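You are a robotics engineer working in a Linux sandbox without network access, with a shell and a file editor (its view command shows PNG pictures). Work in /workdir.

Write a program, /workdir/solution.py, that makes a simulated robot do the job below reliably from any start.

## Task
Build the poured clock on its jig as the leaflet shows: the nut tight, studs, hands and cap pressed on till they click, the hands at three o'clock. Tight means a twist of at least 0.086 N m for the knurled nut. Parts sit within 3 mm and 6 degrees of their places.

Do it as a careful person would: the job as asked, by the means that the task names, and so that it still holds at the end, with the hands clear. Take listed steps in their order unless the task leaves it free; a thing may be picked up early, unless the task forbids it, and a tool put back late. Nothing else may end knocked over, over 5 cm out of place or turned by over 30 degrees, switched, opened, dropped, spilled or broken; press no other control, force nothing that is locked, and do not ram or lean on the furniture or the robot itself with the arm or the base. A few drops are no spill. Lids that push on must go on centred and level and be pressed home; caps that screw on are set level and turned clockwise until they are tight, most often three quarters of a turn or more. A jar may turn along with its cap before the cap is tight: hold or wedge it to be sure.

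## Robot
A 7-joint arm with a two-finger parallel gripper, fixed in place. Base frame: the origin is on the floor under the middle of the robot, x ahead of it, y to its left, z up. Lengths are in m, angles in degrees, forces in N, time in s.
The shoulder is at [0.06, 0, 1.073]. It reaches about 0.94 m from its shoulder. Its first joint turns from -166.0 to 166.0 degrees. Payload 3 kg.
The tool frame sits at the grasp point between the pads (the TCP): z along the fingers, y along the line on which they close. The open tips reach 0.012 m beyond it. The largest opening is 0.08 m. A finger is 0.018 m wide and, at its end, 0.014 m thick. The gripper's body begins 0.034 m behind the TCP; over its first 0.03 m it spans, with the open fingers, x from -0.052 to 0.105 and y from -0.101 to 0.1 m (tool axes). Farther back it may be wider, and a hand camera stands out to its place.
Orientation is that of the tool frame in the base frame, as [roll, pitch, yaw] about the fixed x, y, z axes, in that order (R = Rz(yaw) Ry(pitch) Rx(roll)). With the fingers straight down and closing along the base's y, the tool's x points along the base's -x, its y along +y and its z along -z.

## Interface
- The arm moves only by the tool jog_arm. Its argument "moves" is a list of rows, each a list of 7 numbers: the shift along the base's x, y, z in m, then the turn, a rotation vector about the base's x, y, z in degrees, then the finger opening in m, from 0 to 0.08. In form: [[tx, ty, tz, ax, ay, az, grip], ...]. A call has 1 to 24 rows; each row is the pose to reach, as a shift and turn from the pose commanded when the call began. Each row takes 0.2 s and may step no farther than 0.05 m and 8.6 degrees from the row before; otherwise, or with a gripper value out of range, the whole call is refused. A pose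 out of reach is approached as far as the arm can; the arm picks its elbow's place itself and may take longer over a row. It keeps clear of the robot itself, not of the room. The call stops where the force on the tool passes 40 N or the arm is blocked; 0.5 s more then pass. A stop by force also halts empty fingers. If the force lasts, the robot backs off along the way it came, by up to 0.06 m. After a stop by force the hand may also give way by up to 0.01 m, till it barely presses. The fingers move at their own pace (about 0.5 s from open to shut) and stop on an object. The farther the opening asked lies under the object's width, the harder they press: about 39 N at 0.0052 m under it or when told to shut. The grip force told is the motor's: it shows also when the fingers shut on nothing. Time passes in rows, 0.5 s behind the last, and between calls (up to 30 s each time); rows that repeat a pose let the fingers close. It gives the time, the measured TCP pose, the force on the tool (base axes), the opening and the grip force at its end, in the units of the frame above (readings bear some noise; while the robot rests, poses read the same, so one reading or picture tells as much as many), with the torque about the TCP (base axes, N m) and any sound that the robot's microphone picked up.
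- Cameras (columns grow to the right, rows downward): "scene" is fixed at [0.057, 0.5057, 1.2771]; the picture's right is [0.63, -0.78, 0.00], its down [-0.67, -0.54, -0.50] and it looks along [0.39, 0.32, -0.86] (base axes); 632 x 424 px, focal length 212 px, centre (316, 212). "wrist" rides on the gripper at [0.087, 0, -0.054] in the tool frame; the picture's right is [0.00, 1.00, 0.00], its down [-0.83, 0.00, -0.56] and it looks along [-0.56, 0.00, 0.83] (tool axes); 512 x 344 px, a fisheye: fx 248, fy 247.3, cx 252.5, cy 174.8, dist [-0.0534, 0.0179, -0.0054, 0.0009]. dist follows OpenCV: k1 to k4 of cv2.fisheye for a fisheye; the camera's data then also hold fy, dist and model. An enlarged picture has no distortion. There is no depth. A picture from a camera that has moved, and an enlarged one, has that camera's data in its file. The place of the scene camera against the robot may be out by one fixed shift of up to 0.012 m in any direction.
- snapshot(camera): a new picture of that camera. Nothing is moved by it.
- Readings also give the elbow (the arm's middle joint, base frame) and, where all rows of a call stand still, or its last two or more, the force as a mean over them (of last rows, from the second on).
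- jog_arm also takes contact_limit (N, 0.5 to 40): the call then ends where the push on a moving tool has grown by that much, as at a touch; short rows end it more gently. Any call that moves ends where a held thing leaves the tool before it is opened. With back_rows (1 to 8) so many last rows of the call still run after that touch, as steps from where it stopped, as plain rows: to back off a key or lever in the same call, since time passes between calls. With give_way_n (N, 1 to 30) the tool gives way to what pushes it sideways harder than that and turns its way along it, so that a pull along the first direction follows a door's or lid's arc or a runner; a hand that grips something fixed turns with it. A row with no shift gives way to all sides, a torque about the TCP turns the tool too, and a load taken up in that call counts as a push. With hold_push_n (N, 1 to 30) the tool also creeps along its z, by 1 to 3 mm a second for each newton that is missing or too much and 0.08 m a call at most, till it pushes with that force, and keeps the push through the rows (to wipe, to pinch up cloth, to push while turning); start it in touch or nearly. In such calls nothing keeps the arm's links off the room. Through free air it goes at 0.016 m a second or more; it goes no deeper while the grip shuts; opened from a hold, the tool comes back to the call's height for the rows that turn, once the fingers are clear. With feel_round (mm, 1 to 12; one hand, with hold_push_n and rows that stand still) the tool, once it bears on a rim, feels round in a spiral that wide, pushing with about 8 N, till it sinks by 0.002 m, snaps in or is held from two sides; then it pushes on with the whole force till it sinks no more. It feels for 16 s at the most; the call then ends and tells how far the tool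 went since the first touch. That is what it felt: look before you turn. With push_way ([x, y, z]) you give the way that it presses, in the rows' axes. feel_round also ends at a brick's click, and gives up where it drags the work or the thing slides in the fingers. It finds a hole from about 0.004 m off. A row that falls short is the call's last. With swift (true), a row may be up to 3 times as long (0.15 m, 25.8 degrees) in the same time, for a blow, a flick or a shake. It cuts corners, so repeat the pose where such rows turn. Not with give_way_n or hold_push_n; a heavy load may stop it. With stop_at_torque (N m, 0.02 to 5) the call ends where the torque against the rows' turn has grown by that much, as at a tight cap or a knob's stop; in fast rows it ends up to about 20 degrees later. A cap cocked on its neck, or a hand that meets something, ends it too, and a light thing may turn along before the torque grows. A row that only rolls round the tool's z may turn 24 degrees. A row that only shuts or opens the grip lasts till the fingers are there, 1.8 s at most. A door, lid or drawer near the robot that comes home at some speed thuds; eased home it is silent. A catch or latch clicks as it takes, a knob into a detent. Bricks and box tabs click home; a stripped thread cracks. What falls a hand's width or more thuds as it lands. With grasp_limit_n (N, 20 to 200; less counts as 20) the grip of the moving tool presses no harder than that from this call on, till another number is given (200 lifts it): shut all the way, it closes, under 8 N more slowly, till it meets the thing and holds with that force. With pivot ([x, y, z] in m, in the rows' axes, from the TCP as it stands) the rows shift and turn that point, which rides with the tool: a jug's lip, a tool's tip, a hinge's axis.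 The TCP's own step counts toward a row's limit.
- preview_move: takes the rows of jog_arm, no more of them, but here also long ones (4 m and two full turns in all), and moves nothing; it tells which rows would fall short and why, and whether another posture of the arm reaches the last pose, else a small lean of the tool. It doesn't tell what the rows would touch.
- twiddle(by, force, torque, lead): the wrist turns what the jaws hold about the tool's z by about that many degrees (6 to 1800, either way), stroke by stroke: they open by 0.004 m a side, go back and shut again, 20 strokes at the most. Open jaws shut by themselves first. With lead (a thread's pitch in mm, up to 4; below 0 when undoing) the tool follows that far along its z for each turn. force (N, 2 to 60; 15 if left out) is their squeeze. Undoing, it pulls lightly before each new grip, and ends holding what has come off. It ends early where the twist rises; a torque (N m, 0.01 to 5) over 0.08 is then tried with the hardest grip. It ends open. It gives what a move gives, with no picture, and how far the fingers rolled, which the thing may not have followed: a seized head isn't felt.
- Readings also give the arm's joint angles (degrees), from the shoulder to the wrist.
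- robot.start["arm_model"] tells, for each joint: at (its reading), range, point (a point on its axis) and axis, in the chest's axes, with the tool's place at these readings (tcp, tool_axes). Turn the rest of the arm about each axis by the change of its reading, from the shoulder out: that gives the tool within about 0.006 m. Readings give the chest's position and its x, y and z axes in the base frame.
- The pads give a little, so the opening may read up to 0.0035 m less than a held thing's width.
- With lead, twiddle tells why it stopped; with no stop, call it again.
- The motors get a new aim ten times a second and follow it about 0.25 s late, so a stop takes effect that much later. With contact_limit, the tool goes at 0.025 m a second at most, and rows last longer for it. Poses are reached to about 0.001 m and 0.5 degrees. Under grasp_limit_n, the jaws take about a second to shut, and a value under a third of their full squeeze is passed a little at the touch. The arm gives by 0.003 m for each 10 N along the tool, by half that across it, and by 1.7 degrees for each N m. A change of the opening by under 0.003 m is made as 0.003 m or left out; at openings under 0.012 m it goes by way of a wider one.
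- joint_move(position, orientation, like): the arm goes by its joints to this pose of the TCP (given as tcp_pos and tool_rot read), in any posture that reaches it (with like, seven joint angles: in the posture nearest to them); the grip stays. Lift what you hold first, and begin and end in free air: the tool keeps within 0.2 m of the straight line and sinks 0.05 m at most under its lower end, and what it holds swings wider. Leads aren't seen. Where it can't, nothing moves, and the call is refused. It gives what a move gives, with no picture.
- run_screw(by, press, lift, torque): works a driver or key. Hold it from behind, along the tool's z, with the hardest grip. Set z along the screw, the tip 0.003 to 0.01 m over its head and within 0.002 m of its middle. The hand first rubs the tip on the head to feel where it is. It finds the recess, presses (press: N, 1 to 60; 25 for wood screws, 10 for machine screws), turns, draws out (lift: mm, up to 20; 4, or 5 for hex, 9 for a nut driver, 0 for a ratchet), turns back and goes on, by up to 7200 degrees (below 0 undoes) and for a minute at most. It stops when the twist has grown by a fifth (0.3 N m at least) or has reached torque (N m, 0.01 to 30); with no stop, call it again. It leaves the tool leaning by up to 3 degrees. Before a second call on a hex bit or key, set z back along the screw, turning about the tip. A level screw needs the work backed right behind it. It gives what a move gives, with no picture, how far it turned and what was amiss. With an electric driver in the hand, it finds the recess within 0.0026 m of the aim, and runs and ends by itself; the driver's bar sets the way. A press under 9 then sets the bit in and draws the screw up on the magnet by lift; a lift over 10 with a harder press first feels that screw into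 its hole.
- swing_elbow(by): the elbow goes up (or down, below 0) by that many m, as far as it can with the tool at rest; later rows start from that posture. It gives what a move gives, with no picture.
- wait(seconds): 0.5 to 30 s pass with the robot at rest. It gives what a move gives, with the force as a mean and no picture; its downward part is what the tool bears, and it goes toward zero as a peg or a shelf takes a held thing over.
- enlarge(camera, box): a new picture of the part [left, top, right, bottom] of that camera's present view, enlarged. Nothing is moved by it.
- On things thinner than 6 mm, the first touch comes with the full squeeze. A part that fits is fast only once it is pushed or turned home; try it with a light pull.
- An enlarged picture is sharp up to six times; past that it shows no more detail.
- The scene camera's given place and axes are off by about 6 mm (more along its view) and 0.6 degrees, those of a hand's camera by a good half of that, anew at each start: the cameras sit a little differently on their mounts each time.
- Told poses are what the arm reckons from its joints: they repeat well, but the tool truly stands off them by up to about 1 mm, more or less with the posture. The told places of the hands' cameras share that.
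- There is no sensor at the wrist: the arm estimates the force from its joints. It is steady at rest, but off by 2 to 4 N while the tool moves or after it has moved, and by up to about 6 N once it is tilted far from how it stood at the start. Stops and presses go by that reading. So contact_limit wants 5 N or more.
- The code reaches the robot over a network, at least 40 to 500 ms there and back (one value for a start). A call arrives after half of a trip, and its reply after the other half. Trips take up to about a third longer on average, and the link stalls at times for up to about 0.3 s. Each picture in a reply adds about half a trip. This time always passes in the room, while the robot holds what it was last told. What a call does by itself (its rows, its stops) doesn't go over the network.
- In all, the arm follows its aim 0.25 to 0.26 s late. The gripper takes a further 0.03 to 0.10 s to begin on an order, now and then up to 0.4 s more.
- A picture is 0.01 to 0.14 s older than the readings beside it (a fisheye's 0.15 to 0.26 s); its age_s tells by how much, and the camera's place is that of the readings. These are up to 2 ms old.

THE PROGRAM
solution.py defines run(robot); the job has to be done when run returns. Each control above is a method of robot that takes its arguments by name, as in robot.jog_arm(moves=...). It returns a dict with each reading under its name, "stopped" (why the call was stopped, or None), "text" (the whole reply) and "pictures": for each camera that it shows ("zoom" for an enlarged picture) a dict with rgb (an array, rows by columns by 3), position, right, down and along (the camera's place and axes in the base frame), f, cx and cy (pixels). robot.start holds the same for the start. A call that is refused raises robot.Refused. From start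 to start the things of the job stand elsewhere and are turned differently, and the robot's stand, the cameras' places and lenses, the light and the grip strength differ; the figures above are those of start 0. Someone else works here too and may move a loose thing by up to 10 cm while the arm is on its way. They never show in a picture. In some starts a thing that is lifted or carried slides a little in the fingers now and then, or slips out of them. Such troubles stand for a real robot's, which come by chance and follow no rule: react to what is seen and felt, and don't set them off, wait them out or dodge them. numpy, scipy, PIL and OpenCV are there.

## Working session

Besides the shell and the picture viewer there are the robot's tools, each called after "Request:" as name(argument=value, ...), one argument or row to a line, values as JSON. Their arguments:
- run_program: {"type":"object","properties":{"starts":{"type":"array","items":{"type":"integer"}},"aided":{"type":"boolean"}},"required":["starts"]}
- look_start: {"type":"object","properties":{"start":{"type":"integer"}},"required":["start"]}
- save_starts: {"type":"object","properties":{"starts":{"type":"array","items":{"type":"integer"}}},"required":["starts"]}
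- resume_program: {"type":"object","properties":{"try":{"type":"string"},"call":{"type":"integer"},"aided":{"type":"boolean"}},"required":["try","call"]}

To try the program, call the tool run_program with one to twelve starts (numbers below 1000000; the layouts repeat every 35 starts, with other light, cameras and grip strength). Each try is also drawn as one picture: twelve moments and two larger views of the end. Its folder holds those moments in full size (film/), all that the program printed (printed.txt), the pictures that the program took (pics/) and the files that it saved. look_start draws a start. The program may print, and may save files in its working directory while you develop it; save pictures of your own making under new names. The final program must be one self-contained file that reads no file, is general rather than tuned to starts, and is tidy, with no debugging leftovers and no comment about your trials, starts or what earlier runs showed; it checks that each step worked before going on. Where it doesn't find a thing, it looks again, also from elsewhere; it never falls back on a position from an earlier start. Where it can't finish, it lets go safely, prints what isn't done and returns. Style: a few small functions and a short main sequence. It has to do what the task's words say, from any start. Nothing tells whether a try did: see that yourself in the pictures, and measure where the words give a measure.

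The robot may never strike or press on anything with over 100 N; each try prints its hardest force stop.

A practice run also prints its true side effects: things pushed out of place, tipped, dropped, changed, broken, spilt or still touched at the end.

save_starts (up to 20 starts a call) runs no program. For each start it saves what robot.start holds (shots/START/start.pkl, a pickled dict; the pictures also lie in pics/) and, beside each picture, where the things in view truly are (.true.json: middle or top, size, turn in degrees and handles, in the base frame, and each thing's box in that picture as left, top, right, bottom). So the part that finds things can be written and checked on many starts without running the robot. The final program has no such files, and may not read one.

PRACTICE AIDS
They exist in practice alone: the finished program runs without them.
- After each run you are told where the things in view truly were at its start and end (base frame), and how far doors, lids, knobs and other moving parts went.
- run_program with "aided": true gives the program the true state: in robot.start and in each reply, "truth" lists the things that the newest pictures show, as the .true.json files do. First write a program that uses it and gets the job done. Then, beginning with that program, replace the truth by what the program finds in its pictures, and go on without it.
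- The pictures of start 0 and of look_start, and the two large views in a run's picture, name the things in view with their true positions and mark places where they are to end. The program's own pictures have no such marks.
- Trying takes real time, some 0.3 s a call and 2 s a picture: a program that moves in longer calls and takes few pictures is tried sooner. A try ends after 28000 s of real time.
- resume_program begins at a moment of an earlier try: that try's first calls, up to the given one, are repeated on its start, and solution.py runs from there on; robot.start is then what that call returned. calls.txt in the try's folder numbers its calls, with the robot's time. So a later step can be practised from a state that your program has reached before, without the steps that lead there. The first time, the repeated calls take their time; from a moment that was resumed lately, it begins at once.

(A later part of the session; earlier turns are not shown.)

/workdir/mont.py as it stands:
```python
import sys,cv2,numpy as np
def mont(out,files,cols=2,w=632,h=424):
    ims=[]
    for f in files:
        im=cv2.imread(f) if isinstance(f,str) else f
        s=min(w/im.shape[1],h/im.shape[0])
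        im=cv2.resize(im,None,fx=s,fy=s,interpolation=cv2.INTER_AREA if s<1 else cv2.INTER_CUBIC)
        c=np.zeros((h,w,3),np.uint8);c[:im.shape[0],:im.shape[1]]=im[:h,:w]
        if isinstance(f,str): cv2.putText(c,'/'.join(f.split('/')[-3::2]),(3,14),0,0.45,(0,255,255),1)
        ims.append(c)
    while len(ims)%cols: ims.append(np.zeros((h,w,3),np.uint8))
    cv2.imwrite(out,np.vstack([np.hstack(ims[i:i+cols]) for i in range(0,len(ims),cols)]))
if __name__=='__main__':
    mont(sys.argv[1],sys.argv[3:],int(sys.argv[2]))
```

View /workdir/pics/m.png

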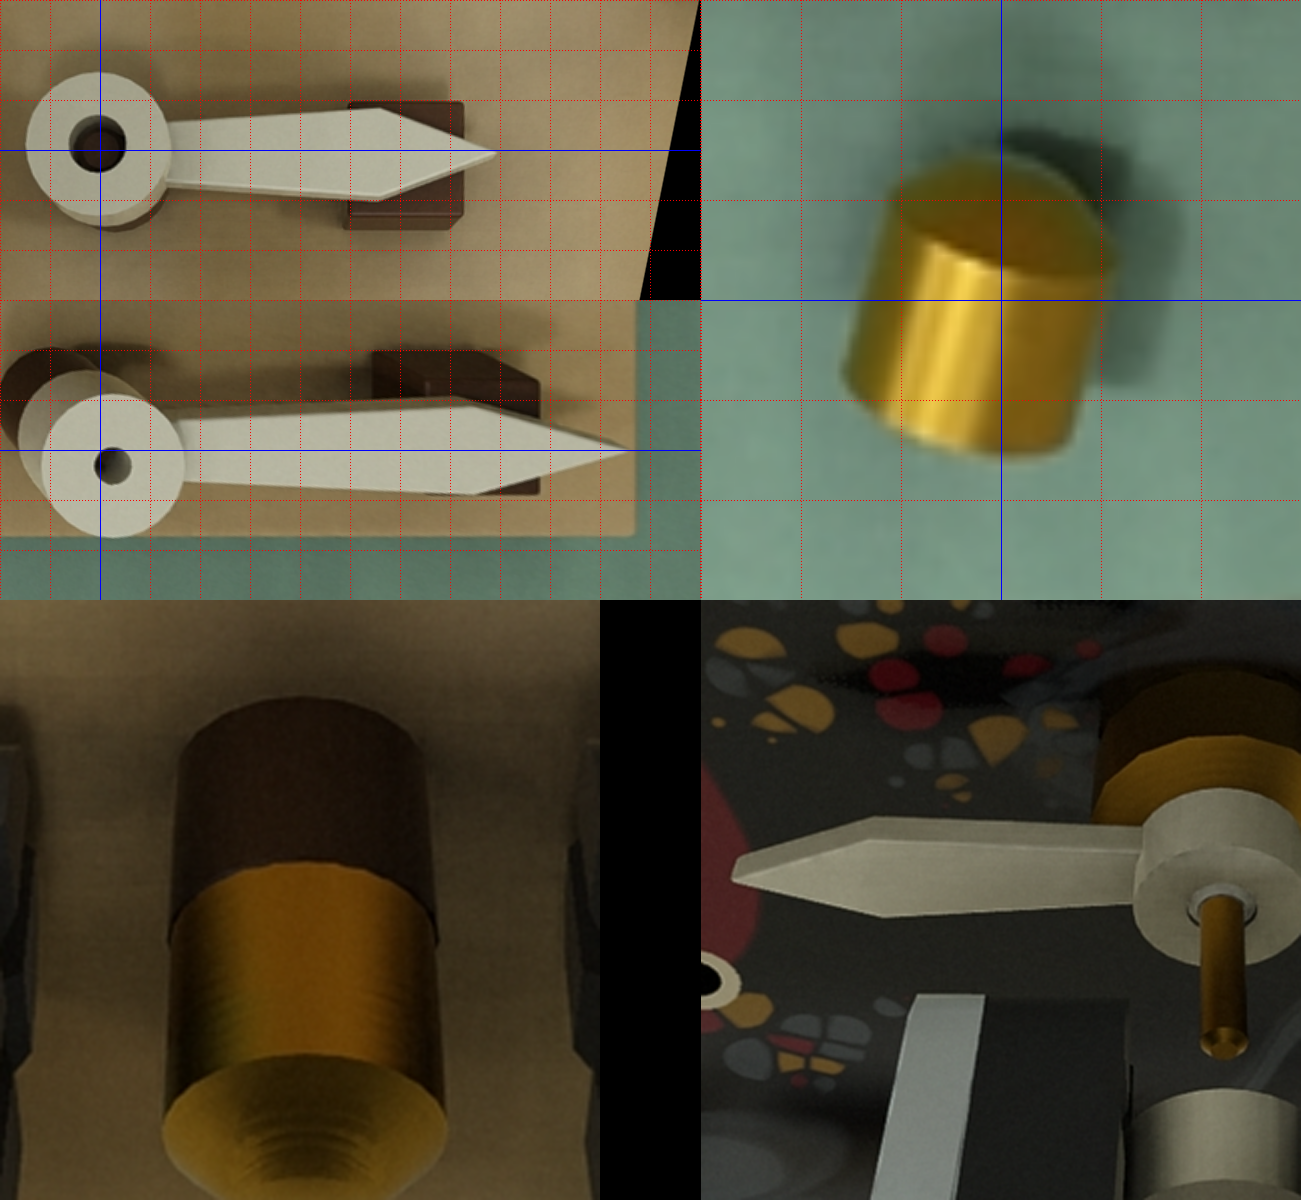

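```bash
cd /workdir; ls; cat src/a_base.py
```

```text
ba.py
c1.py
c2.py
c3.py
c4.py
c5.py
cal0.npy
cal0b.npy
devlib.py
g1.py
g2.py
geo.py
ik.py
lay.pkl
lay.py
laytab.py
lib0.py
m1.py
m2.py
m3.py
m4.py
m5.py
m6.py
m7.py
mont.py
off.py
pics
runs
s1.py
s2.py
shots
show.py
solution.py
src
start0
t1.py
t2.py
t3.py
x1.py
x10.py
x11.py
x12.py
x2.py
x3.py
x4.py
x5.py
x6.py
x7.py
x8.py
x9.py
"""Builds the poured clock on its jig, step by step as the leaflet shows."""
from types import SimpleNamespace as Record

import cv2
import numpy as np
from scipy import ndimage
from scipy.optimize import least_squares
from scipy.spatial.transform import Rotation

# Heights over the floor and sizes of the kit, in m.
TABLE = 0.740
TIPS = 0.012
UP = np.array([0.0, 0.0, 1.0])
SHOULDER = np.array([0.06, 0.0, 1.073])
CAMERA_AT = np.array([0.0866, 0.0, -0.0536])
CAMERA_AXES = np.array([[0.0, -0.827, -0.5622], [1.0, 0.0, 0.0], [0.0, -0.5622, 0.827]])
TRAVEL = 0.86


class Trouble(Exception):
    """A step that could not be done."""


# ---------------------------------------------------------------- geometry

def unit(degrees):
    a = np.radians(degrees)
    return np.stack([np.cos(a), np.sin(a), 0 * a], -1)


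def bearing(v):
    return np.degrees(np.arctan2(v[1], v[0]))


def wrap(degrees, period=360):
    return (degrees + period / 2) % period - period / 2


def flat(v):
    return np.linalg.norm(np.asarray(v)[..., :2], axis=-1)


def at_height(point, z):
    return np.array([point[0], point[1], z])


def tool_axes(yaw, pitch=0.0, roll=0.0):
    """Fingers down with the camera looking along yaw, then pitched and rolled about the tool's own axes."""
    return Rotation.from_euler('ZYX', [yaw, 180 + pitch, roll], degrees=True).as_matrix()


class Frame:
    """A level frame: a point and the bearing of its x axis."""

    def __init__(self, pos, yaw=0.0):
        self.pos, self.yaw = np.array(pos, float), yaw
        self.axes = np.array([unit(yaw), unit(yaw + 90)])

    def world(self, xy):
        return self.pos + np.asarray(xy) @ self.axes

    def local(self, points):
        return (np.asarray(points) - self.pos) @ self.axes.T

    def lifted(self, z):
        return Frame(at_height(self.pos, z), self.yaw)


# ---------------------------------------------------------------- motion

class Arm:
    """Keeps track of the commanded pose: a position and (yaw, pitch, roll)."""

    def __init__(self, robot):
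        self.robot = robot
        self.grip = robot.start['opening']
        self.angles, self.offset = np.zeros(3), np.zeros(3)
        self.read(robot.start)
        self.resync()

    def read(self, reply):
        self.reply = reply
        self.tcp = reply['tcp_pos'] + self.offset
        self.axes = Rotation.from_euler('xyz', reply['tool_rot'], degrees=True).as_matrix()
        self.opening = reply['opening']
        return reply

    def resync(self):
        """After a stop the commanded pose is where the tool got to."""
        level = self.axes @ Rotation.from_euler('x', -self.angles[2], degrees=True).as_matrix()
        self.angles = self.angles + [wrap(bearing(level[:, 1]) - 90 - self.angles[0]), 0, 0]
        self.pos = self.tcp.copy()

    def follow(self, poses, **options):
        """Runs through (position, angles, opening) rows; tells whether the last one was reached."""
        for first in range(0, len(poses), 24):
            part, start = poses[first:first + 24], tool_axes(*self.angles)
            rows = [[*(p - self.pos), *Rotation.from_matrix(tool_axes(*a) @ start.T).as_rotvec(degrees=True), g]
                    for p, a, g in part]
            reply = self.read(self.robot.jog_arm(moves=np.array(rows).tolist(), **options))
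            self.pos, self.angles, self.grip = part[-1]
            if reply['stopped'] or np.linalg.norm(self.pos - self.tcp) > 0.015:
                self.angles = min((a for _, a, _ in part), key=lambda a: np.abs(tool_axes(*a) - self.axes).sum())
                self.resync()
                return False
        return True

    def move(self, pos=None, angles=None, grip=None, step=0.045, rest=0, **options):
        pos = self.pos if pos is None else np.array(pos, float)
        angles = self.angles if angles is None else np.array(angles, float)
        grip = self.grip if grip is None else grip
        count = int(max(np.linalg.norm(pos - self.pos) / step, np.linalg.norm(angles - self.angles) / 8)) + 1
        shares = list(np.arange(1, count + 1) / count) + [1.0] * rest
        return self.follow([(self.pos + (pos - self.pos) * s, self.angles + (angles - self.angles) * s, grip)
                            for s in shares], **options)

    def travel(self, pos, yaw, pitch=0.0, roll=0.0, grip=None, rest=1):
        """Goes to a pose by way of a height that clears the work."""
        angles = [reachable_yaw(yaw, pos), pitch, roll]
        high = max(TRAVEL, min(self.pos[2], pos[2]))
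        if self.pos[2] < high - 0.005:
            self.move(at_height(self.pos, high))
        if pos[2] < high - 0.005:
            self.move(at_height(pos, high), angles, grip)
        return self.move(pos, angles, grip, rest=rest)


def reachable_yaw(yaw, pos):
    """The same bearing, counted so that the last joint stays near the middle of its range."""
    middle = bearing(pos - SHOULDER) + 45
    return middle + wrap(yaw - middle)


# ---------------------------------------------------------------- pictures

class View:
    """A picture with its camera; mount is the camera's offset from its told pose (shift, turn)."""

    def __init__(self, picture, mount=np.zeros(6)):
        self.picture = picture
        self.rgb = picture['rgb'].astype(np.float32)
        told = Rotation.from_matrix(np.array([picture['right'], picture['down'], picture['along']]).T)
        self.told = np.array(picture['position']), told.as_matrix()
        self.remount(mount)

    def remount(self, mount):
        pos, axes = self.told
        self.pos, self.axes = pos + axes @ mount[:3], axes @ cv2.Rodrigues(mount[3:])[0]
        return self

    def tool(self):
        """Place and axes of the tool when the picture was taken."""
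        pos, axes = self.told
        return pos - axes @ CAMERA_AXES.T @ CAMERA_AT, axes @ CAMERA_AXES.T

    def pixels(self, points):
        return lens(self.picture, (np.asarray(points) - self.pos) @ self.axes)

    def colours(self, points):
        """The colours seen at a grid of points; black where the picture does not reach."""
        return self.sample(self.pixels(points))

    def sample(self, uv):
        if not uv.size:
            return np.zeros((*uv.shape[:-1], 3))
        return cv2.remap(self.rgb, uv.astype(np.float32), None, cv2.INTER_LINEAR)

    def plan(self, frame, half, step):
        """The level plane of a frame as seen from above, and the point under each of its pixels."""
        line = np.arange(-round(half / step), round(half / step) + 1) * step
        points = frame.world(np.stack(np.meshgrid(line, line), -1))
        return self.colours(points), points

    def slide(self, point, z):
        """The point at height z that lies on the same line of sight."""
        return self.pos + (point - self.pos) * (z - self.pos[2]) / (point[2] - self.pos[2])


def lens(picture, v):
    """Pixels of points that are given in the camera's axes."""
    if picture.get('model') == 'fisheye':
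        side = flat(v) + 1e-12
        angle = np.minimum(np.arctan2(side, v[..., 2]), 1.5)
        scale = angle * np.polyval([*picture['dist'][::-1], 1], angle ** 2) / side
    else:
        scale = 1 / np.maximum(v[..., 2], 1e-4)
    return v[..., :2] * scale[..., None] * [picture['f'], picture.get('fy', picture['f'])] + [picture['cx'] - 0.5, picture['cy'] - 0.5]


class Eye:
    """The camera on the hand."""

    def __init__(self, arm):
        self.arm, self.mount = arm, np.zeros(6)
        self.optics = arm.robot.snapshot(camera='wrist')['pictures']['wrist']

    def wide(self):
        return View(self.arm.robot.snapshot(camera='wrist')['pictures']['wrist'], self.mount)

    def zoom(self, points):
        """An enlarged picture that holds these points."""
        uv = lens(self.optics, ((points - self.arm.tcp) @ self.arm.axes - CAMERA_AT) @ CAMERA_AXES)
        size = np.array(self.optics['rgb'].shape[1::-1])
        middle = np.clip((uv.min(0) + uv.max(0)) / 2, 20, size - 20)
        half = np.maximum(np.ptp(uv, axis=0) / 2, 20)
        box = np.clip([middle - half, middle + half], 0, size).ravel()
        return View(self.arm.robot.enlarge(camera='wrist', box=[int(b) for b in box])['pictures']['zoom'], self.mount)

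    def hover(self, point, yaw, height, lean=12.0, pitch=0.0):
        """Sets the camera this high over a point, which it then sees lean degrees off the vertical."""
        camera = point + height * (UP - unit(yaw) * np.tan(np.radians(lean)))
        self.arm.travel(camera - tool_axes(yaw, pitch) @ CAMERA_AT, yaw, pitch, rest=2)

    def look(self, point, radius, yaw, height, lean=12.0, pitch=0.0):
        self.hover(point, yaw, height, lean, pitch)
        return self.zoom(point + radius * unit(np.arange(0, 360, 30.0)))
```

```bash
cd /workdir; cat src/b_fit.py; cat devlib.py; cat off.py; cat t1.py; cat show.py
```

```text
# ---------------------------------------------------------------- fitting outlines

def disc(radius, *heights, at=(0.0, 0.0)):
    """Corners of a disc, or with two heights of a cylinder."""
    return np.concatenate([radius * unit(np.arange(0, 360, 10.0)) + [*at, z] for z in heights])


def block(xs, ys, zs):
    return np.array([[x, y, z] for x in xs for y in ys for z in zs])


def placed(solids, pos, axes=np.eye(3)):
    return [pos + solid @ axes.T for solid in solids]


def turned(*rotvec):
    return cv2.Rodrigues(np.radians(rotvec))[0]


def rim_marks(view, solids, covers):
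    """Marks along the solids' joint outline: their weights on all corners, and their outward normals."""
    pixels = [view.pixels(solid).astype(np.float32) for solid in [*solids, *covers]]
    hulls = [cv2.convexHull(uv, returnPoints=False)[:, 0] for uv in pixels]
    firsts = np.cumsum([0] + [len(solid) for solid in solids])
    size = np.array(view.rgb.shape[1::-1])
    weights, normals = [], []
    for k in range(len(solids)):
        a, b = hulls[k], np.roll(hulls[k], -1)
        sides = pixels[k][b] - pixels[k][a]
        ends = np.cumsum(flat(sides))
        spots = np.linspace(0, ends[-1], int(np.clip(ends[-1] / 4, 24, 300)), endpoint=False)
        side = np.searchsorted(ends, spots, side='right')
        share = 1 - (ends[side] - spots) / flat(sides)[side]
        uv = pixels[k][a[side]] + share[:, None] * sides[side]
        free = np.all((uv > 3) & (uv < size - 4), axis=1)
        for other in set(range(len(pixels))) - {k}:
            free &= [cv2.pointPolygonTest(pixels[other][hulls[other]], (x, y), True) < -2 for x, y in uv.tolist()]
        mix = np.zeros((len(spots), firsts[-1]))
        mix[np.arange(len(spots)), firsts[k] + a[side]] = 1 - share
        mix[np.arange(len(spots)), firsts[k] + b[side]] = share
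        weights.append(mix[free])
        normals.append((sides[side] / flat(sides)[side, None] @ [[0, -1], [1, 0]])[free])
    return np.concatenate(weights), np.concatenate(normals)


def trace(view, solids, covers, shade, reach):
    """The edges that the picture shows within reach of an outline; shade is higher inside than outside."""
    mix, normals = rim_marks(view, solids, covers)
    points = mix @ np.concatenate(solids)
    scale = (points - view.pos) @ view.axes[:, 2] / view.picture['f']
    steps = np.linspace(-1, 1, 41) * np.maximum(reach / scale, 3)[:, None]
    uv = view.pixels(points)
    lines = uv[:, None] + steps[..., None] * normals[:, None]
    strips = [lines + shift * normals[:, None, ::-1] * [1, -1] for shift in (-1.5, 0, 1.5)]
    values = shade(np.mean([view.sample(strip) for strip in strips], axis=0))
    drop = -ndimage.gaussian_filter1d(values, 1.5, axis=1, order=1) * (1 - 0.5 * np.linspace(-1, 1, 41) ** 2)
    near = np.abs(np.arange(41) - drop.argmax(1)[:, None]) < 5
    peak = np.maximum(drop - drop.max(1, keepdims=True) / 2, 0) * near + 1e-12
    found = uv + normals * ((peak * steps).sum(1) / peak.sum(1))[:, None]
    contrast = np.clip((drop * near).sum(1) / 0.15, 0, 1)
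    return Record(view=view, mix=mix, pull=normals * scale[:, None], found=found, contrast=contrast)


def fit(views, model, values, shade, spread, reaches=(0.003, 0.001, 0.0006), covers=()):
    """Fits model(values), a list of convex solids, to the pictures; spread tells how far each value may stray.

    Gives the values and the share of the outline that was seen in its place."""
    first = values = np.array(values, float)

    def gaps(trial):
        corners = np.concatenate(model(trial))
        return np.concatenate([((t.view.pixels(t.mix @ corners) - t.found) * t.pull).sum(1) for t in traces])

    for reach in reaches:
        traces = [trace(view, model(values), covers, shade, reach) for view in views]
        contrast = np.concatenate([t.contrast for t in traces])
        if len(contrast) < 10:
            return values, 0.0
        slopes = np.array([(gaps(values + d) - gaps(values)) * 100 for d in np.diag(spread) / 100]).T
        gap, change = gaps(values), np.zeros(len(values))
        for leeway in reach * np.array([1, 0.5, 0.3, 0.2, 0.15, 0.15]):
            trust = (contrast / (1 + ((gap + slopes @ change) / leeway) ** 2) ** 2)[:, None] * slopes / 0.0005 ** 2
            change = -np.linalg.solve(trust.T @ slopes + np.eye(len(values)), trust.T @ gap + (values - first) / spread)
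        values = values + change * spread
    return values, np.mean(contrast * (np.abs(gaps(values)) < 0.0003))


def light(rgb):
    return np.log(rgb.mean(-1) + 15)


def dark(rgb):
    return -light(rgb)

import pickle
np.set_printoptions(precision=4,suppress=True,linewidth=200)
LOG=[]
CAL0=np.array([-0.0005447, -0.0012599, -0.0026068, 0.0008898, 0.0050536, 0.0020169])
def brief(a,t='',names=()):
    r=a.reply; print(t,r['time_s'],a.tcp,'F',r.get('mean force',r['force']),'M',r['moment'],'w',r['opening'],r['grip_force'],[round(x) for x in r['joint angles']],r['stopped'],{k:v for k,v in r.items() if k not in KNOWN})
    for x in r.get('truth',[]):
        if any(n in x['name'] for n in names): print('     ',x['name'],x['centre'],x['yaw'],x['tilt'],x['foot_top_z'])
KNOWN={'time_s','tcp_pos','tool_rot','force','moment','opening','grip_force','joint angles','elbow','stopped','text','pictures','truth','mean force','chest position','chest axes',"joints allow a turn about the tool's z of",'arm_model'}
def keep(a,r,tag,names=()):
    c=list(r['pictures'].values())[0]; LOG.append(dict(c,tag=tag,tp=a.tcp.copy(),tR=a.axes.copy(),opening=a.opening,truth=r.get('truth')))
    for x in r.get('truth') or []:
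        if any(n in x['name'] for n in names): print('     ',tag,x['name'],x['centre'],x['yaw'],x['tilt'],x['foot_top_z'])
    pickle.dump(LOG,open('log.pkl','wb'))
def hand(a,tag,h=60,names=(),dy=0):
    keep(a,a.robot.enlarge(camera='wrist',box=[252-h,max(0,255+dy-h),252+h,min(344,255+dy+h)]),tag,names)
def scene(a,X,rad,tag,names=()):
    if not hasattr(a,'sc'): a.sc=a.robot.snapshot(camera='scene')['pictures']['scene']
    c=a.sc; v=np.array([c['right'],c['down'],c['along']])@(np.array(X)-c['position']); uv=np.array([c['cx'],c['cy']])+c['f']*v[:2]/v[2]; h=c['f']*rad/v[2]
    keep(a,a.robot.enlarge(camera='scene',box=[int(b) for b in [max(0,uv[0]-h*1.49),max(0,uv[1]-h),min(632,uv[0]+h*1.49),min(424,uv[1]+h)]]),tag,names)
def seen(a,v,tag): keep(a,{'pictures':{'z':v.picture}},tag)
def begin(robot):
    a=Arm(robot); a.angles[0]=reachable_yaw(a.angles[0],a.pos); e=Eye(a); e.mount=CAL0; return a,e
NEST=np.array([0.3069,0.5192,0]); JY=-45
def push(a,force,feel=None,rows=3,**kw):
    if feel: kw['feel_round']=feel
    r=a.read(a.robot.jog_arm(moves=[[0,0,0,0,0,0,a.grip]]*rows,hold_push_n=force,**kw)); a.resync(); return r
class Spy:
    def __init__(s,robot): s._r=robot; s.start=robot.start; s.Refused=robot.Refused; s.n=0
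    def __getattr__(s,k):
        f=getattr(s._r,k)
        def g(**kw):
            r=f(**kw); s.n+=1
            x={k:v for k,v in r.items() if k not in KNOWN and k!='stops so far' and not k.startswith('stopped in')}
            if k not in('snapshot','enlarge') and (r['stopped'] or x): print('  #',s.n,k,r.get('time_s'),r.get('tcp_pos'),'w',r.get('opening'),(r['stopped'] or '')[:110],x)
            return r
        return g
def begin(robot):
    a=Arm(Spy(robot)); a.offset=np.array([-0.00075,0.00035,0]); a.read(robot.start); a.resync(); a.angles[0]=reachable_yaw(a.angles[0],a.pos); e=Eye(a); e.mount=CAL0; return a,e
def scoop(C,up,slope,w):
    ang=np.array([up+90,0,90-slope]); A=tool_axes(*ang); n=A[:,1]*np.sign(A[2,1])
    return C+0.008*A[:,2]+w/2*n,ang,w
import glob,pickle,os
for f in sorted(glob.glob('/workdir/src/[a-y]_*.py')): exec(open(f).read())
from mont import mont
np.set_printoptions(precision=4,suppress=True,linewidth=200)
CAL0=np.load('/workdir/cal0.npy')
def load(run): return pickle.load(open(glob.glob(f'/workdir/runs/{run}*')[0]+'/log.pkl','rb'))
def draw(view,solids,covers=(),k=1,tag=''):
    im=cv2.resize(view.rgb[:,:,::-1].astype(np.uint8),None,fx=k,fy=k)
    mix,n=rim_marks(view,solids,covers)
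    for u in (view.pixels(mix@np.concatenate(solids))+.5)*k-.5: im[int(round(u[1])),int(round(u[0]))]=(255,0,255); cv2.circle(im,(int(u[0]*16),int(u[1]*16)),10,(255,0,255),-1,cv2.LINE_AA,4)
    for c in covers: cv2.polylines(im,[(cv2.convexHull(view.pixels(c).astype(np.float32))*k).astype(int)],True,(255,255,0))
    cv2.putText(im,tag,(3,16),0,0.6,(0,255,255),1)
    return im
exec(open('src/a_base.py').read())
import pickle,json
np.set_printoptions(precision=3,suppress=True,linewidth=200)
print(tool_axes(0),tool_axes(0,20),tool_axes(90,0,40))
lay=pickle.load(open('lay.pkl','rb'))
def chroma(rgb):
    l=np.log(rgb+8); return l[...,0]-l[...,1],l[...,2]-l[...,1]
def disk(r):
    y,x=np.mgrid[-r:r+1,-r:r+1]; return np.hypot(x,y)
for s in range(20):
    d=pickle.load(open(f'shots/{s}/start.pkl','rb')); v=View(d['pictures']['scene'])
    im,P=v.plan(Frame([0.06,0,0.756]),1.1,0.005); im=cv2.GaussianBlur(im,(0,0),0.7); a,b=chroma(im)
    green=(a<-0.1)&(im[...,1]>40); g=np.median(a[green]),np.median(b[green])
    wood=(a-g[0]>0.25)&(b-g[1]<-0.05)&(im[...,0]>0.8*np.median(im[...,1][green]))
    r=disk(36); inner=(r<16)/(r<16).sum(); outer=((r>25)&(r<36))/((r>25)&(r<36)).sum()
    sc=cv2.filter2D(wood*1.,-1,inner-outer)+0.5*cv2.filter2D(green*1.,-1,outer-inner)
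    k=np.unravel_index(sc.argmax(),sc.shape); far=flat(P-P[k])>0.15
    j=flat(P-lay[s]['J'])<0.02
    print(s,np.round(g,2),im[green].mean(0).round(),'wood',np.round([np.median(a[j])-g[0],np.median(b[j])-g[1]],2),sc.max().round(2),sc[far].max().round(2),(P[k]-lay[s]['J'])[:2])
import sys,pickle,glob
from mont import *
run=sys.argv[1]; 
if run=='last': run=sorted(glob.glob('runs/*'))[-1]
else: run=glob.glob(f'runs/{run}*')[0]
L=pickle.load(open(run+'/log.pkl','rb'))
idx=eval(sys.argv[2]) if len(sys.argv)>2 else range(len(L))
ims=[]
for i in idx:
    im=L[i]['rgb'][:,:,::-1].copy(); cv2.putText(im,f"{i} {L[i]['tag']} f{L[i]['f']:.0f}",(3,16),0,0.6,(0,255,255),1); ims.append(im)
cols=int(sys.argv[3]) if len(sys.argv)>3 else 3
sz=int(sys.argv[4]) if len(sys.argv)>4 else 512
mont('pics/m.png',ims,cols,sz,sz if len(sys.argv)<6 else int(sys.argv[5]))
print(len(L),[(i,c['tag']) for i,c in enumerate(L)])
```

```bash
cd /workdir; for f in x3.py x4.py x5.py x8.py x9.py x11.py; do echo "=== $f"; cat $f; done; cat mont.py; cat laytab.py | head -30
```

```text
=== x3.py
def run(robot):
    a,e=begin(robot); N=('heart',)
    H=np.array([0.1497,0.6769,0.772]); up=29.3; u=unit(up)
    def C(th): return H+0.04*u+0.131*(-np.cos(np.radians(th))*u+np.sin(np.radians(th))*UP)
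    def S(th,t,w): return scoop(C(th),up,t,w)
    def seg(A,B,n): return [S(*(np.array(A)+(np.array(B)-A)*min(1,k/n))) for k in range(1,n+2)]
    def shots(t):
        brief(a,t,N); keep(a,robot.enlarge(camera='wrist',box=[112,20,392,300]),t,N); keep(a,robot.enlarge(camera='wrist',box=[192,10,312,130]),t); keep(a,robot.enlarge(camera='wrist',box=[192,120,312,240]),t); keep(a,robot.enlarge(camera='wrist',box=[192,220,312,340]),t)
    p,ang,w=scoop(C(0)-0.045*u-0.0015*UP,up,48,0.05)
    a.travel(p+0.10*UP,*ang,grip=w); a.move(p+0.02*UP); a.move(p,step=0.005,contact_limit=8)
    a.move(p+0.045*u,step=0.005,rest=2)
    a.follow(seg((0,48,0.05),(8,42,0.04),8)+seg((8,42,0.04),(12,37,0.028),6))
    p,ang,w=S(12,37,0.02); a.follow([(p,ang,0.0)]*6); brief(a,'pinch')
    a.follow([(p,R,0.0) for p,R,w in seg((12,37,0.02),(22,25,0.009),10)]); brief(a,'22')
    a.move(at_height(a.pos,0.875),[up+90,0,80],step=0.008,rest=2); shots('level'); scene(a,H+0.08*UP,0.13,'s')
    if a.opening<0.003: return
    a.move(at_height(NEST-0.083*unit(45),0.86),[135,0,80],step=0.02,rest=2); shots('over'); scene(a,at_height(NEST,0.83),0.13,'s');  keep(a,robot.snapshot(camera='wrist'),'wide'); a.move(rest=1)
=== x4.py
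HEART=np.concatenate([disc(0.0625,-0.004,0.004,at=(s*0.04419,0.02919)) for s in (-1,1)]+[np.array([[0,-0.10339,-0.004],[0,-0.10339,0.004]])])
def run(robot):
    a,e=begin(robot); N=('heart',); a.angles=np.array([135,0,80.]); a.grip=0; robot=a.robot
    def shot(t):
        brief(a,t); keep(a,robot.enlarge(camera='wrist',box=[170,80,370,330]),t,N)
    V=[]
    for box in ([192,0,312,110],[192,220,312,340]):
        keep(a,robot.enlarge(camera='wrist',box=box),'in'); V.append(View(LOG[-1],CAL0))
    p,A=V[0].tool(); B=np.array([A[:,0]*np.sign(A[:,0]@np.cross(A[:,2],UP)),A[:,2],A[:,1]*np.sign(A[2,1])]).T
    def model(v): return placed([HEART+[0,0.083,0]],p+B@v[:3],B@turned(*v[3:]))
    v,q=fit(V,model,np.zeros(6),dark,[0.002,0.004,0.001,1,1,5],(0.006,0.003,0.001,0.0006))
    hole=p+B@v[:3]+B@turned(*v[3:])@[0,0.083,0]; h=(hole-p)@A; print(v,q,h)
    S=np.array([0.3072,0.5196,0])
    def pose(z,s,w,back=0):
        ang=np.array([135-v[5],0,90-s]); return at_height(S,z)-tool_axes(*ang)@h-back*unit(45),ang,w
    a.move(*pose(0.828,10,0),step=0.005,rest=2); shot('above')
    a.follow([pose(0.828-0.0215*k/16,10+6*max(0,k-3)/13,0) for k in list(range(1,17))+[16]]); shot('on')
    a.follow([pose(0.8065,16,w) for w in (0.012,0.012,0.016,0.02,0.02)]); shot('ajar')
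    a.follow([pose(0.8065,16,w) for w in list(np.linspace(0.024,0.06,10))+[0.06]]); shot('open')
    a.move(*pose(0.8065,16,0.08,0.045),step=0.004,rest=1); shot('back')
    a.move(a.pos+0.08*UP); seen(a,e.look(at_height(S,0.785),0.11,135,0.22),'top'); a.move(rest=1); brief(a,'end',N)
=== x5.py
def run(robot):
    a,e=begin(robot); N=('brass','nut','heart'); robot=a.robot
    S=np.array([0.3072,0.5194,0]); B=np.array([0.4601,0.1333,0]); U=np.array([0.4587,0.2111,0])
    a.travel(at_height(B,0.79),41,grip=0.028); a.move(at_height(B,0.7675),step=0.005,rest=2,contact_limit=8); brief(a,'brass'); hand(a,'brass',45,N)
    a.move(grip=0.017,rest=4); brief(a,'shut'); hand(a,'shut',45,N)
    a.move(at_height(B,0.80),step=0.01,rest=1)
    a.travel(at_height(S,0.835),45); brief(a,'over'); hand(a,'over',45,N)
    if a.opening<0.018: return
    a.move(at_height(S,0.798),step=0.003,contact_limit=6); brief(a,'down'); hand(a,'down',45,N)
    a.move(grip=0.03,rest=2); hand(a,'open',45,N); a.move(at_height(S,0.86))
    a.travel(at_height(U,0.79),41,grip=0.030); a.move(at_height(U,0.7685),step=0.005,rest=2,contact_limit=8); brief(a,'nut'); hand(a,'nut',45,N)
    a.move(grip=0.0,rest=4); brief(a,'shut'); hand(a,'shut',45,N)
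    a.move(at_height(U,0.80),step=0.01,rest=1)
    a.travel(at_height(S,0.835),45); brief(a,'over'); hand(a,'over',45,N)
    if a.opening<0.018: return
    a.move(at_height(S,0.80),step=0.002,contact_limit=5); brief(a,'down'); hand(a,'down',45,N)
    r=a.read(robot.twiddle(by=360,force=15,lead=1.0)); print(r['text']); brief(a,'tw'); hand(a,'tw',45,N)
=== x8.py
def run(robot):
    a,e=begin(robot); N=('heart',); robot=a.robot
    S=np.array([0.3072,0.5194,0]); F=Frame(S,-45.5)
    a.move(grip=0.035); a.move(at_height(a.pos,0.86))
    v=e.look(at_height(S,0.785),0.07,45,0.16); seen(a,v,'face')
    for x in robot.start['truth']: print(x['name'],x['centre'],x['yaw'],x['tilt'],x['foot_top_z'])
    P=np.array([0.381,0.284,0.763])+[-0.0009,0.0004,0]
    v=e.look(P,0.04,45,0.12); seen(a,v,'rack')
    r=robot.snapshot(camera='wrist')
    g=[x for x in r['truth'] if 'stud' in x['name'] and flat(np.array(x['centre'])-P)<0.01][0]; print(g)
    P=np.array(g['centre'])+[-0.0009,0.0004,0]
    a.travel(at_height(P,0.79),0,grip=0.025); a.move(at_height(P,0.7675),step=0.005,rest=2,contact_limit=8); brief(a,'stud'); hand(a,'stud',45,N)
    a.move(grip=0.0,rest=4); brief(a,'shut'); hand(a,'shut',45,N)
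    a.move(at_height(P,0.80),step=0.01,rest=1); hand(a,'up',45,N)
    H=F.world([0,0.06])
    a.travel(at_height(H,0.812),-45+180); brief(a,'over'); hand(a,'over',45,N)
    if a.opening<0.01: return
    a.move(at_height(H,0.7985),step=0.002,contact_limit=6); brief(a,'down'); hand(a,'down',45,N)
    r=push(a,20); print(r['text']); brief(a,'push'); hand(a,'push',45,('stud',))
=== x9.py
def run(robot):
    a,e=begin(robot); N=('hand','cap'); robot=a.robot
    S=np.array([0.3072,0.5194,0]); F=Frame(S,-45.5)
    a.move(grip=0.035); a.move(at_height(a.pos,0.86))
    Hh=np.array([0.4933,0.2477,0.763]); M=np.array([0.5579,0.2114,0.763]); C=Frame([0.4209,0.1786,0.768],-49).world([0.06,0.05])
    v=e.look(Hh+0.015*unit(-49),0.035,41,0.12); seen(a,v,'hour')
    seen(a,e.zoom(M+0.02*unit(41)+0.04*unit(np.arange(0,360,30.))),'minute')
    for P,yaw,to,z0,z1,tag in [(Hh,-49,-45.5,0.7685,0.806,'hour'),(M,41,44.5,0.7685,0.814,'min'),(C,41,45,0.7715,0.822,'cap')]:
        a.travel(at_height(P,0.79),yaw,grip=0.026); a.move(at_height(P,z0),step=0.005,rest=2,contact_limit=8); brief(a,tag); hand(a,tag,70,N)
        a.move(grip=0.0,rest=4); brief(a,'shut')
        a.move(at_height(P,0.80),step=0.01,rest=1); hand(a,'up',70,N)
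        a.travel(at_height(S,0.835),to); brief(a,'over'); hand(a,'over',70,N)
        if a.opening<0.008: return
        a.move(at_height(S,z1),step=0.002,contact_limit=6); brief(a,'down'); hand(a,'down',70,N)
        r=push(a,20); brief(a,'push'); hand(a,'push',70,N)
        a.move(grip=0.026,rest=2); hand(a,'open',70,N); a.move(at_height(S,0.86))
    v=e.look(at_height(S,0.80),0.06,45,0.14); seen(a,v,'face')
    v=e.look(at_height(S,0.80),0.025,45,0.11,lean=50); seen(a,v,'face')
=== x11.py
def run(robot):
    a=Arm(Spy(robot)); a.angles[0]=reachable_yaw(a.angles[0],a.pos); e=Eye(a); T=[]; rb=a.robot
    def merge(tr):
        for x in tr or []:
            if not any(x['name']==y['name'] and flat(np.array(x['centre'])-y['centre'])<0.01 for y in T): T.append(x)
    def get(n): return [x for x in T if n in x['name']]
    merge(robot.start['truth'])
    f=get('heart')[0]; j=min(LAY,key=lambda l:flat(np.array(l[0])-f['centre'][:2]))[1]; J=Frame([j[0],j[1],0.758],j[2]); up=J.yaw+90
    def wide(tag):
        r=rb.snapshot(camera='wrist'); merge(r.get('truth')); keep(a,r,tag)
    def look(tag,*args,**kw): seen(a,e.look(*args,**kw),tag)
    circle=unit(np.arange(0,360,30.))
    e.hover(J.pos,up,0.32,5,20); wide('jigwide'); seen(a,e.zoom(J.pos+0.14*circle),'jig')
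    e.hover(J.world([-0.24,-0.03]),up,0.32,5,20); wide('facewide')
    F=Frame(at_height(f['centre'],0.78),f['yaw']); H=F.world([0,0.00585])
    seen(a,e.zoom(H+0.12*circle),'face')
    for dy,h,p,l in ((0,0.2,20,0),(90,0.16,0,20),(-90,0.16,0,20),(0,0.14,0,25)): look('cal',H,0.07,up+dy,h,l,p)
    look('nest',J.pos,0.11,up,0.22,5,20)
    m=get('movement')[0]; M=Frame(at_height(m['centre'],0.756),m['yaw']).world([0,-0.01])
    look('move',M,0.065,up,0.17); look('move',M,0.065,up+60,0.15,25)
    e.hover(J.world([0.25,0.0]),up,0.32,5,20); wide('rightwide')
    for y in (-0.1,0.1): seen(a,e.zoom(J.world([0.25,y])+0.17*circle),'right')
    for n in ('rubber','brass','nut','cap','hour hand','minute'):
        for x in get(n): look(n,np.array(x['centre']),0.04 if n in('hour hand','minute') else 0.022,up,0.12)
    S=get('stud'); S=[x for x in S if 'rack' not in x['name']]
    loose=[x for x in S if x['centre'][2]<0.7535]; racked=[x for x in S if x['centre'][2]>=0.7535]
    for x in loose+racked[:1]+racked[-1:]: look(x['name'],np.array(x['centre']),0.022,up,0.12)
    pickle.dump(T,open('truth.pkl','wb')); print(len(T),len(S),a.reply['time_s'])
import sys,cv2,numpy as np
def mont(out,files,cols=2,w=632,h=424):
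    ims=[]
    for f in files:
        im=cv2.imread(f) if isinstance(f,str) else f
        s=min(w/im.shape[1],h/im.shape[0])
        im=cv2.resize(im,None,fx=s,fy=s,interpolation=cv2.INTER_AREA if s<1 else cv2.INTER_CUBIC)
        c=np.zeros((h,w,3),np.uint8);c[:im.shape[0],:im.shape[1]]=im[:h,:w]
        if isinstance(f,str): cv2.putText(c,'/'.join(f.split('/')[-3::2]),(3,14),0,0.45,(0,255,255),1)
        ims.append(c)
    while len(ims)%cols: ims.append(np.zeros((h,w,3),np.uint8))
    cv2.imwrite(out,np.vstack([np.hstack(ims[i:i+cols]) for i in range(0,len(ims),cols)]))
if __name__=='__main__':
    mont(sys.argv[1],sys.argv[3:],int(sys.argv[2]))
LAY=[([0.145, 0.674], [0.301, 0.516, -45]), ([0.114, 0.82], [0.279, 0.693, -45]), ([0.657, 0.461], [0.698, 0.249, -90]), ([0.642, 0.358], [0.64, 0.129, -90]), ([0.042, 0.677], [0.263, 0.491, -44]), ([0.063, 0.765], [0.308, 0.596, -45]), ([0.578, 0.503], [0.644, 0.221, -90]), ([0.669, 0.442], [0.677, 0.144, -90]), ([0.725, -0.002], [0.594, -0.233, -134]), ([0.112, 0.683], [0.261, 0.544, -45]), ([0.736, 0.471], [0.762, 0.204, -91]), ([0.03, 0.668], [0.262, 0.547, -45]), ([0.146, 0.796], [0.263, 0.628, -45]), ([0.028, 0.738], [0.242, 0.606, -45]), ([0.072, 0.693], [0.271, 0.485, -45]), ([-0.035, 0.745], [0.156, 0.584, -46]), ([0.598, 0.519], [0.571, 0.253, -90]), ([0.078, 0.813], [0.275, 0.705, -45]), ([0.663, 0.001], [0.575, -0.166, -135]), ([0.026, 0.792], [0.275, 0.622, -45])]
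```

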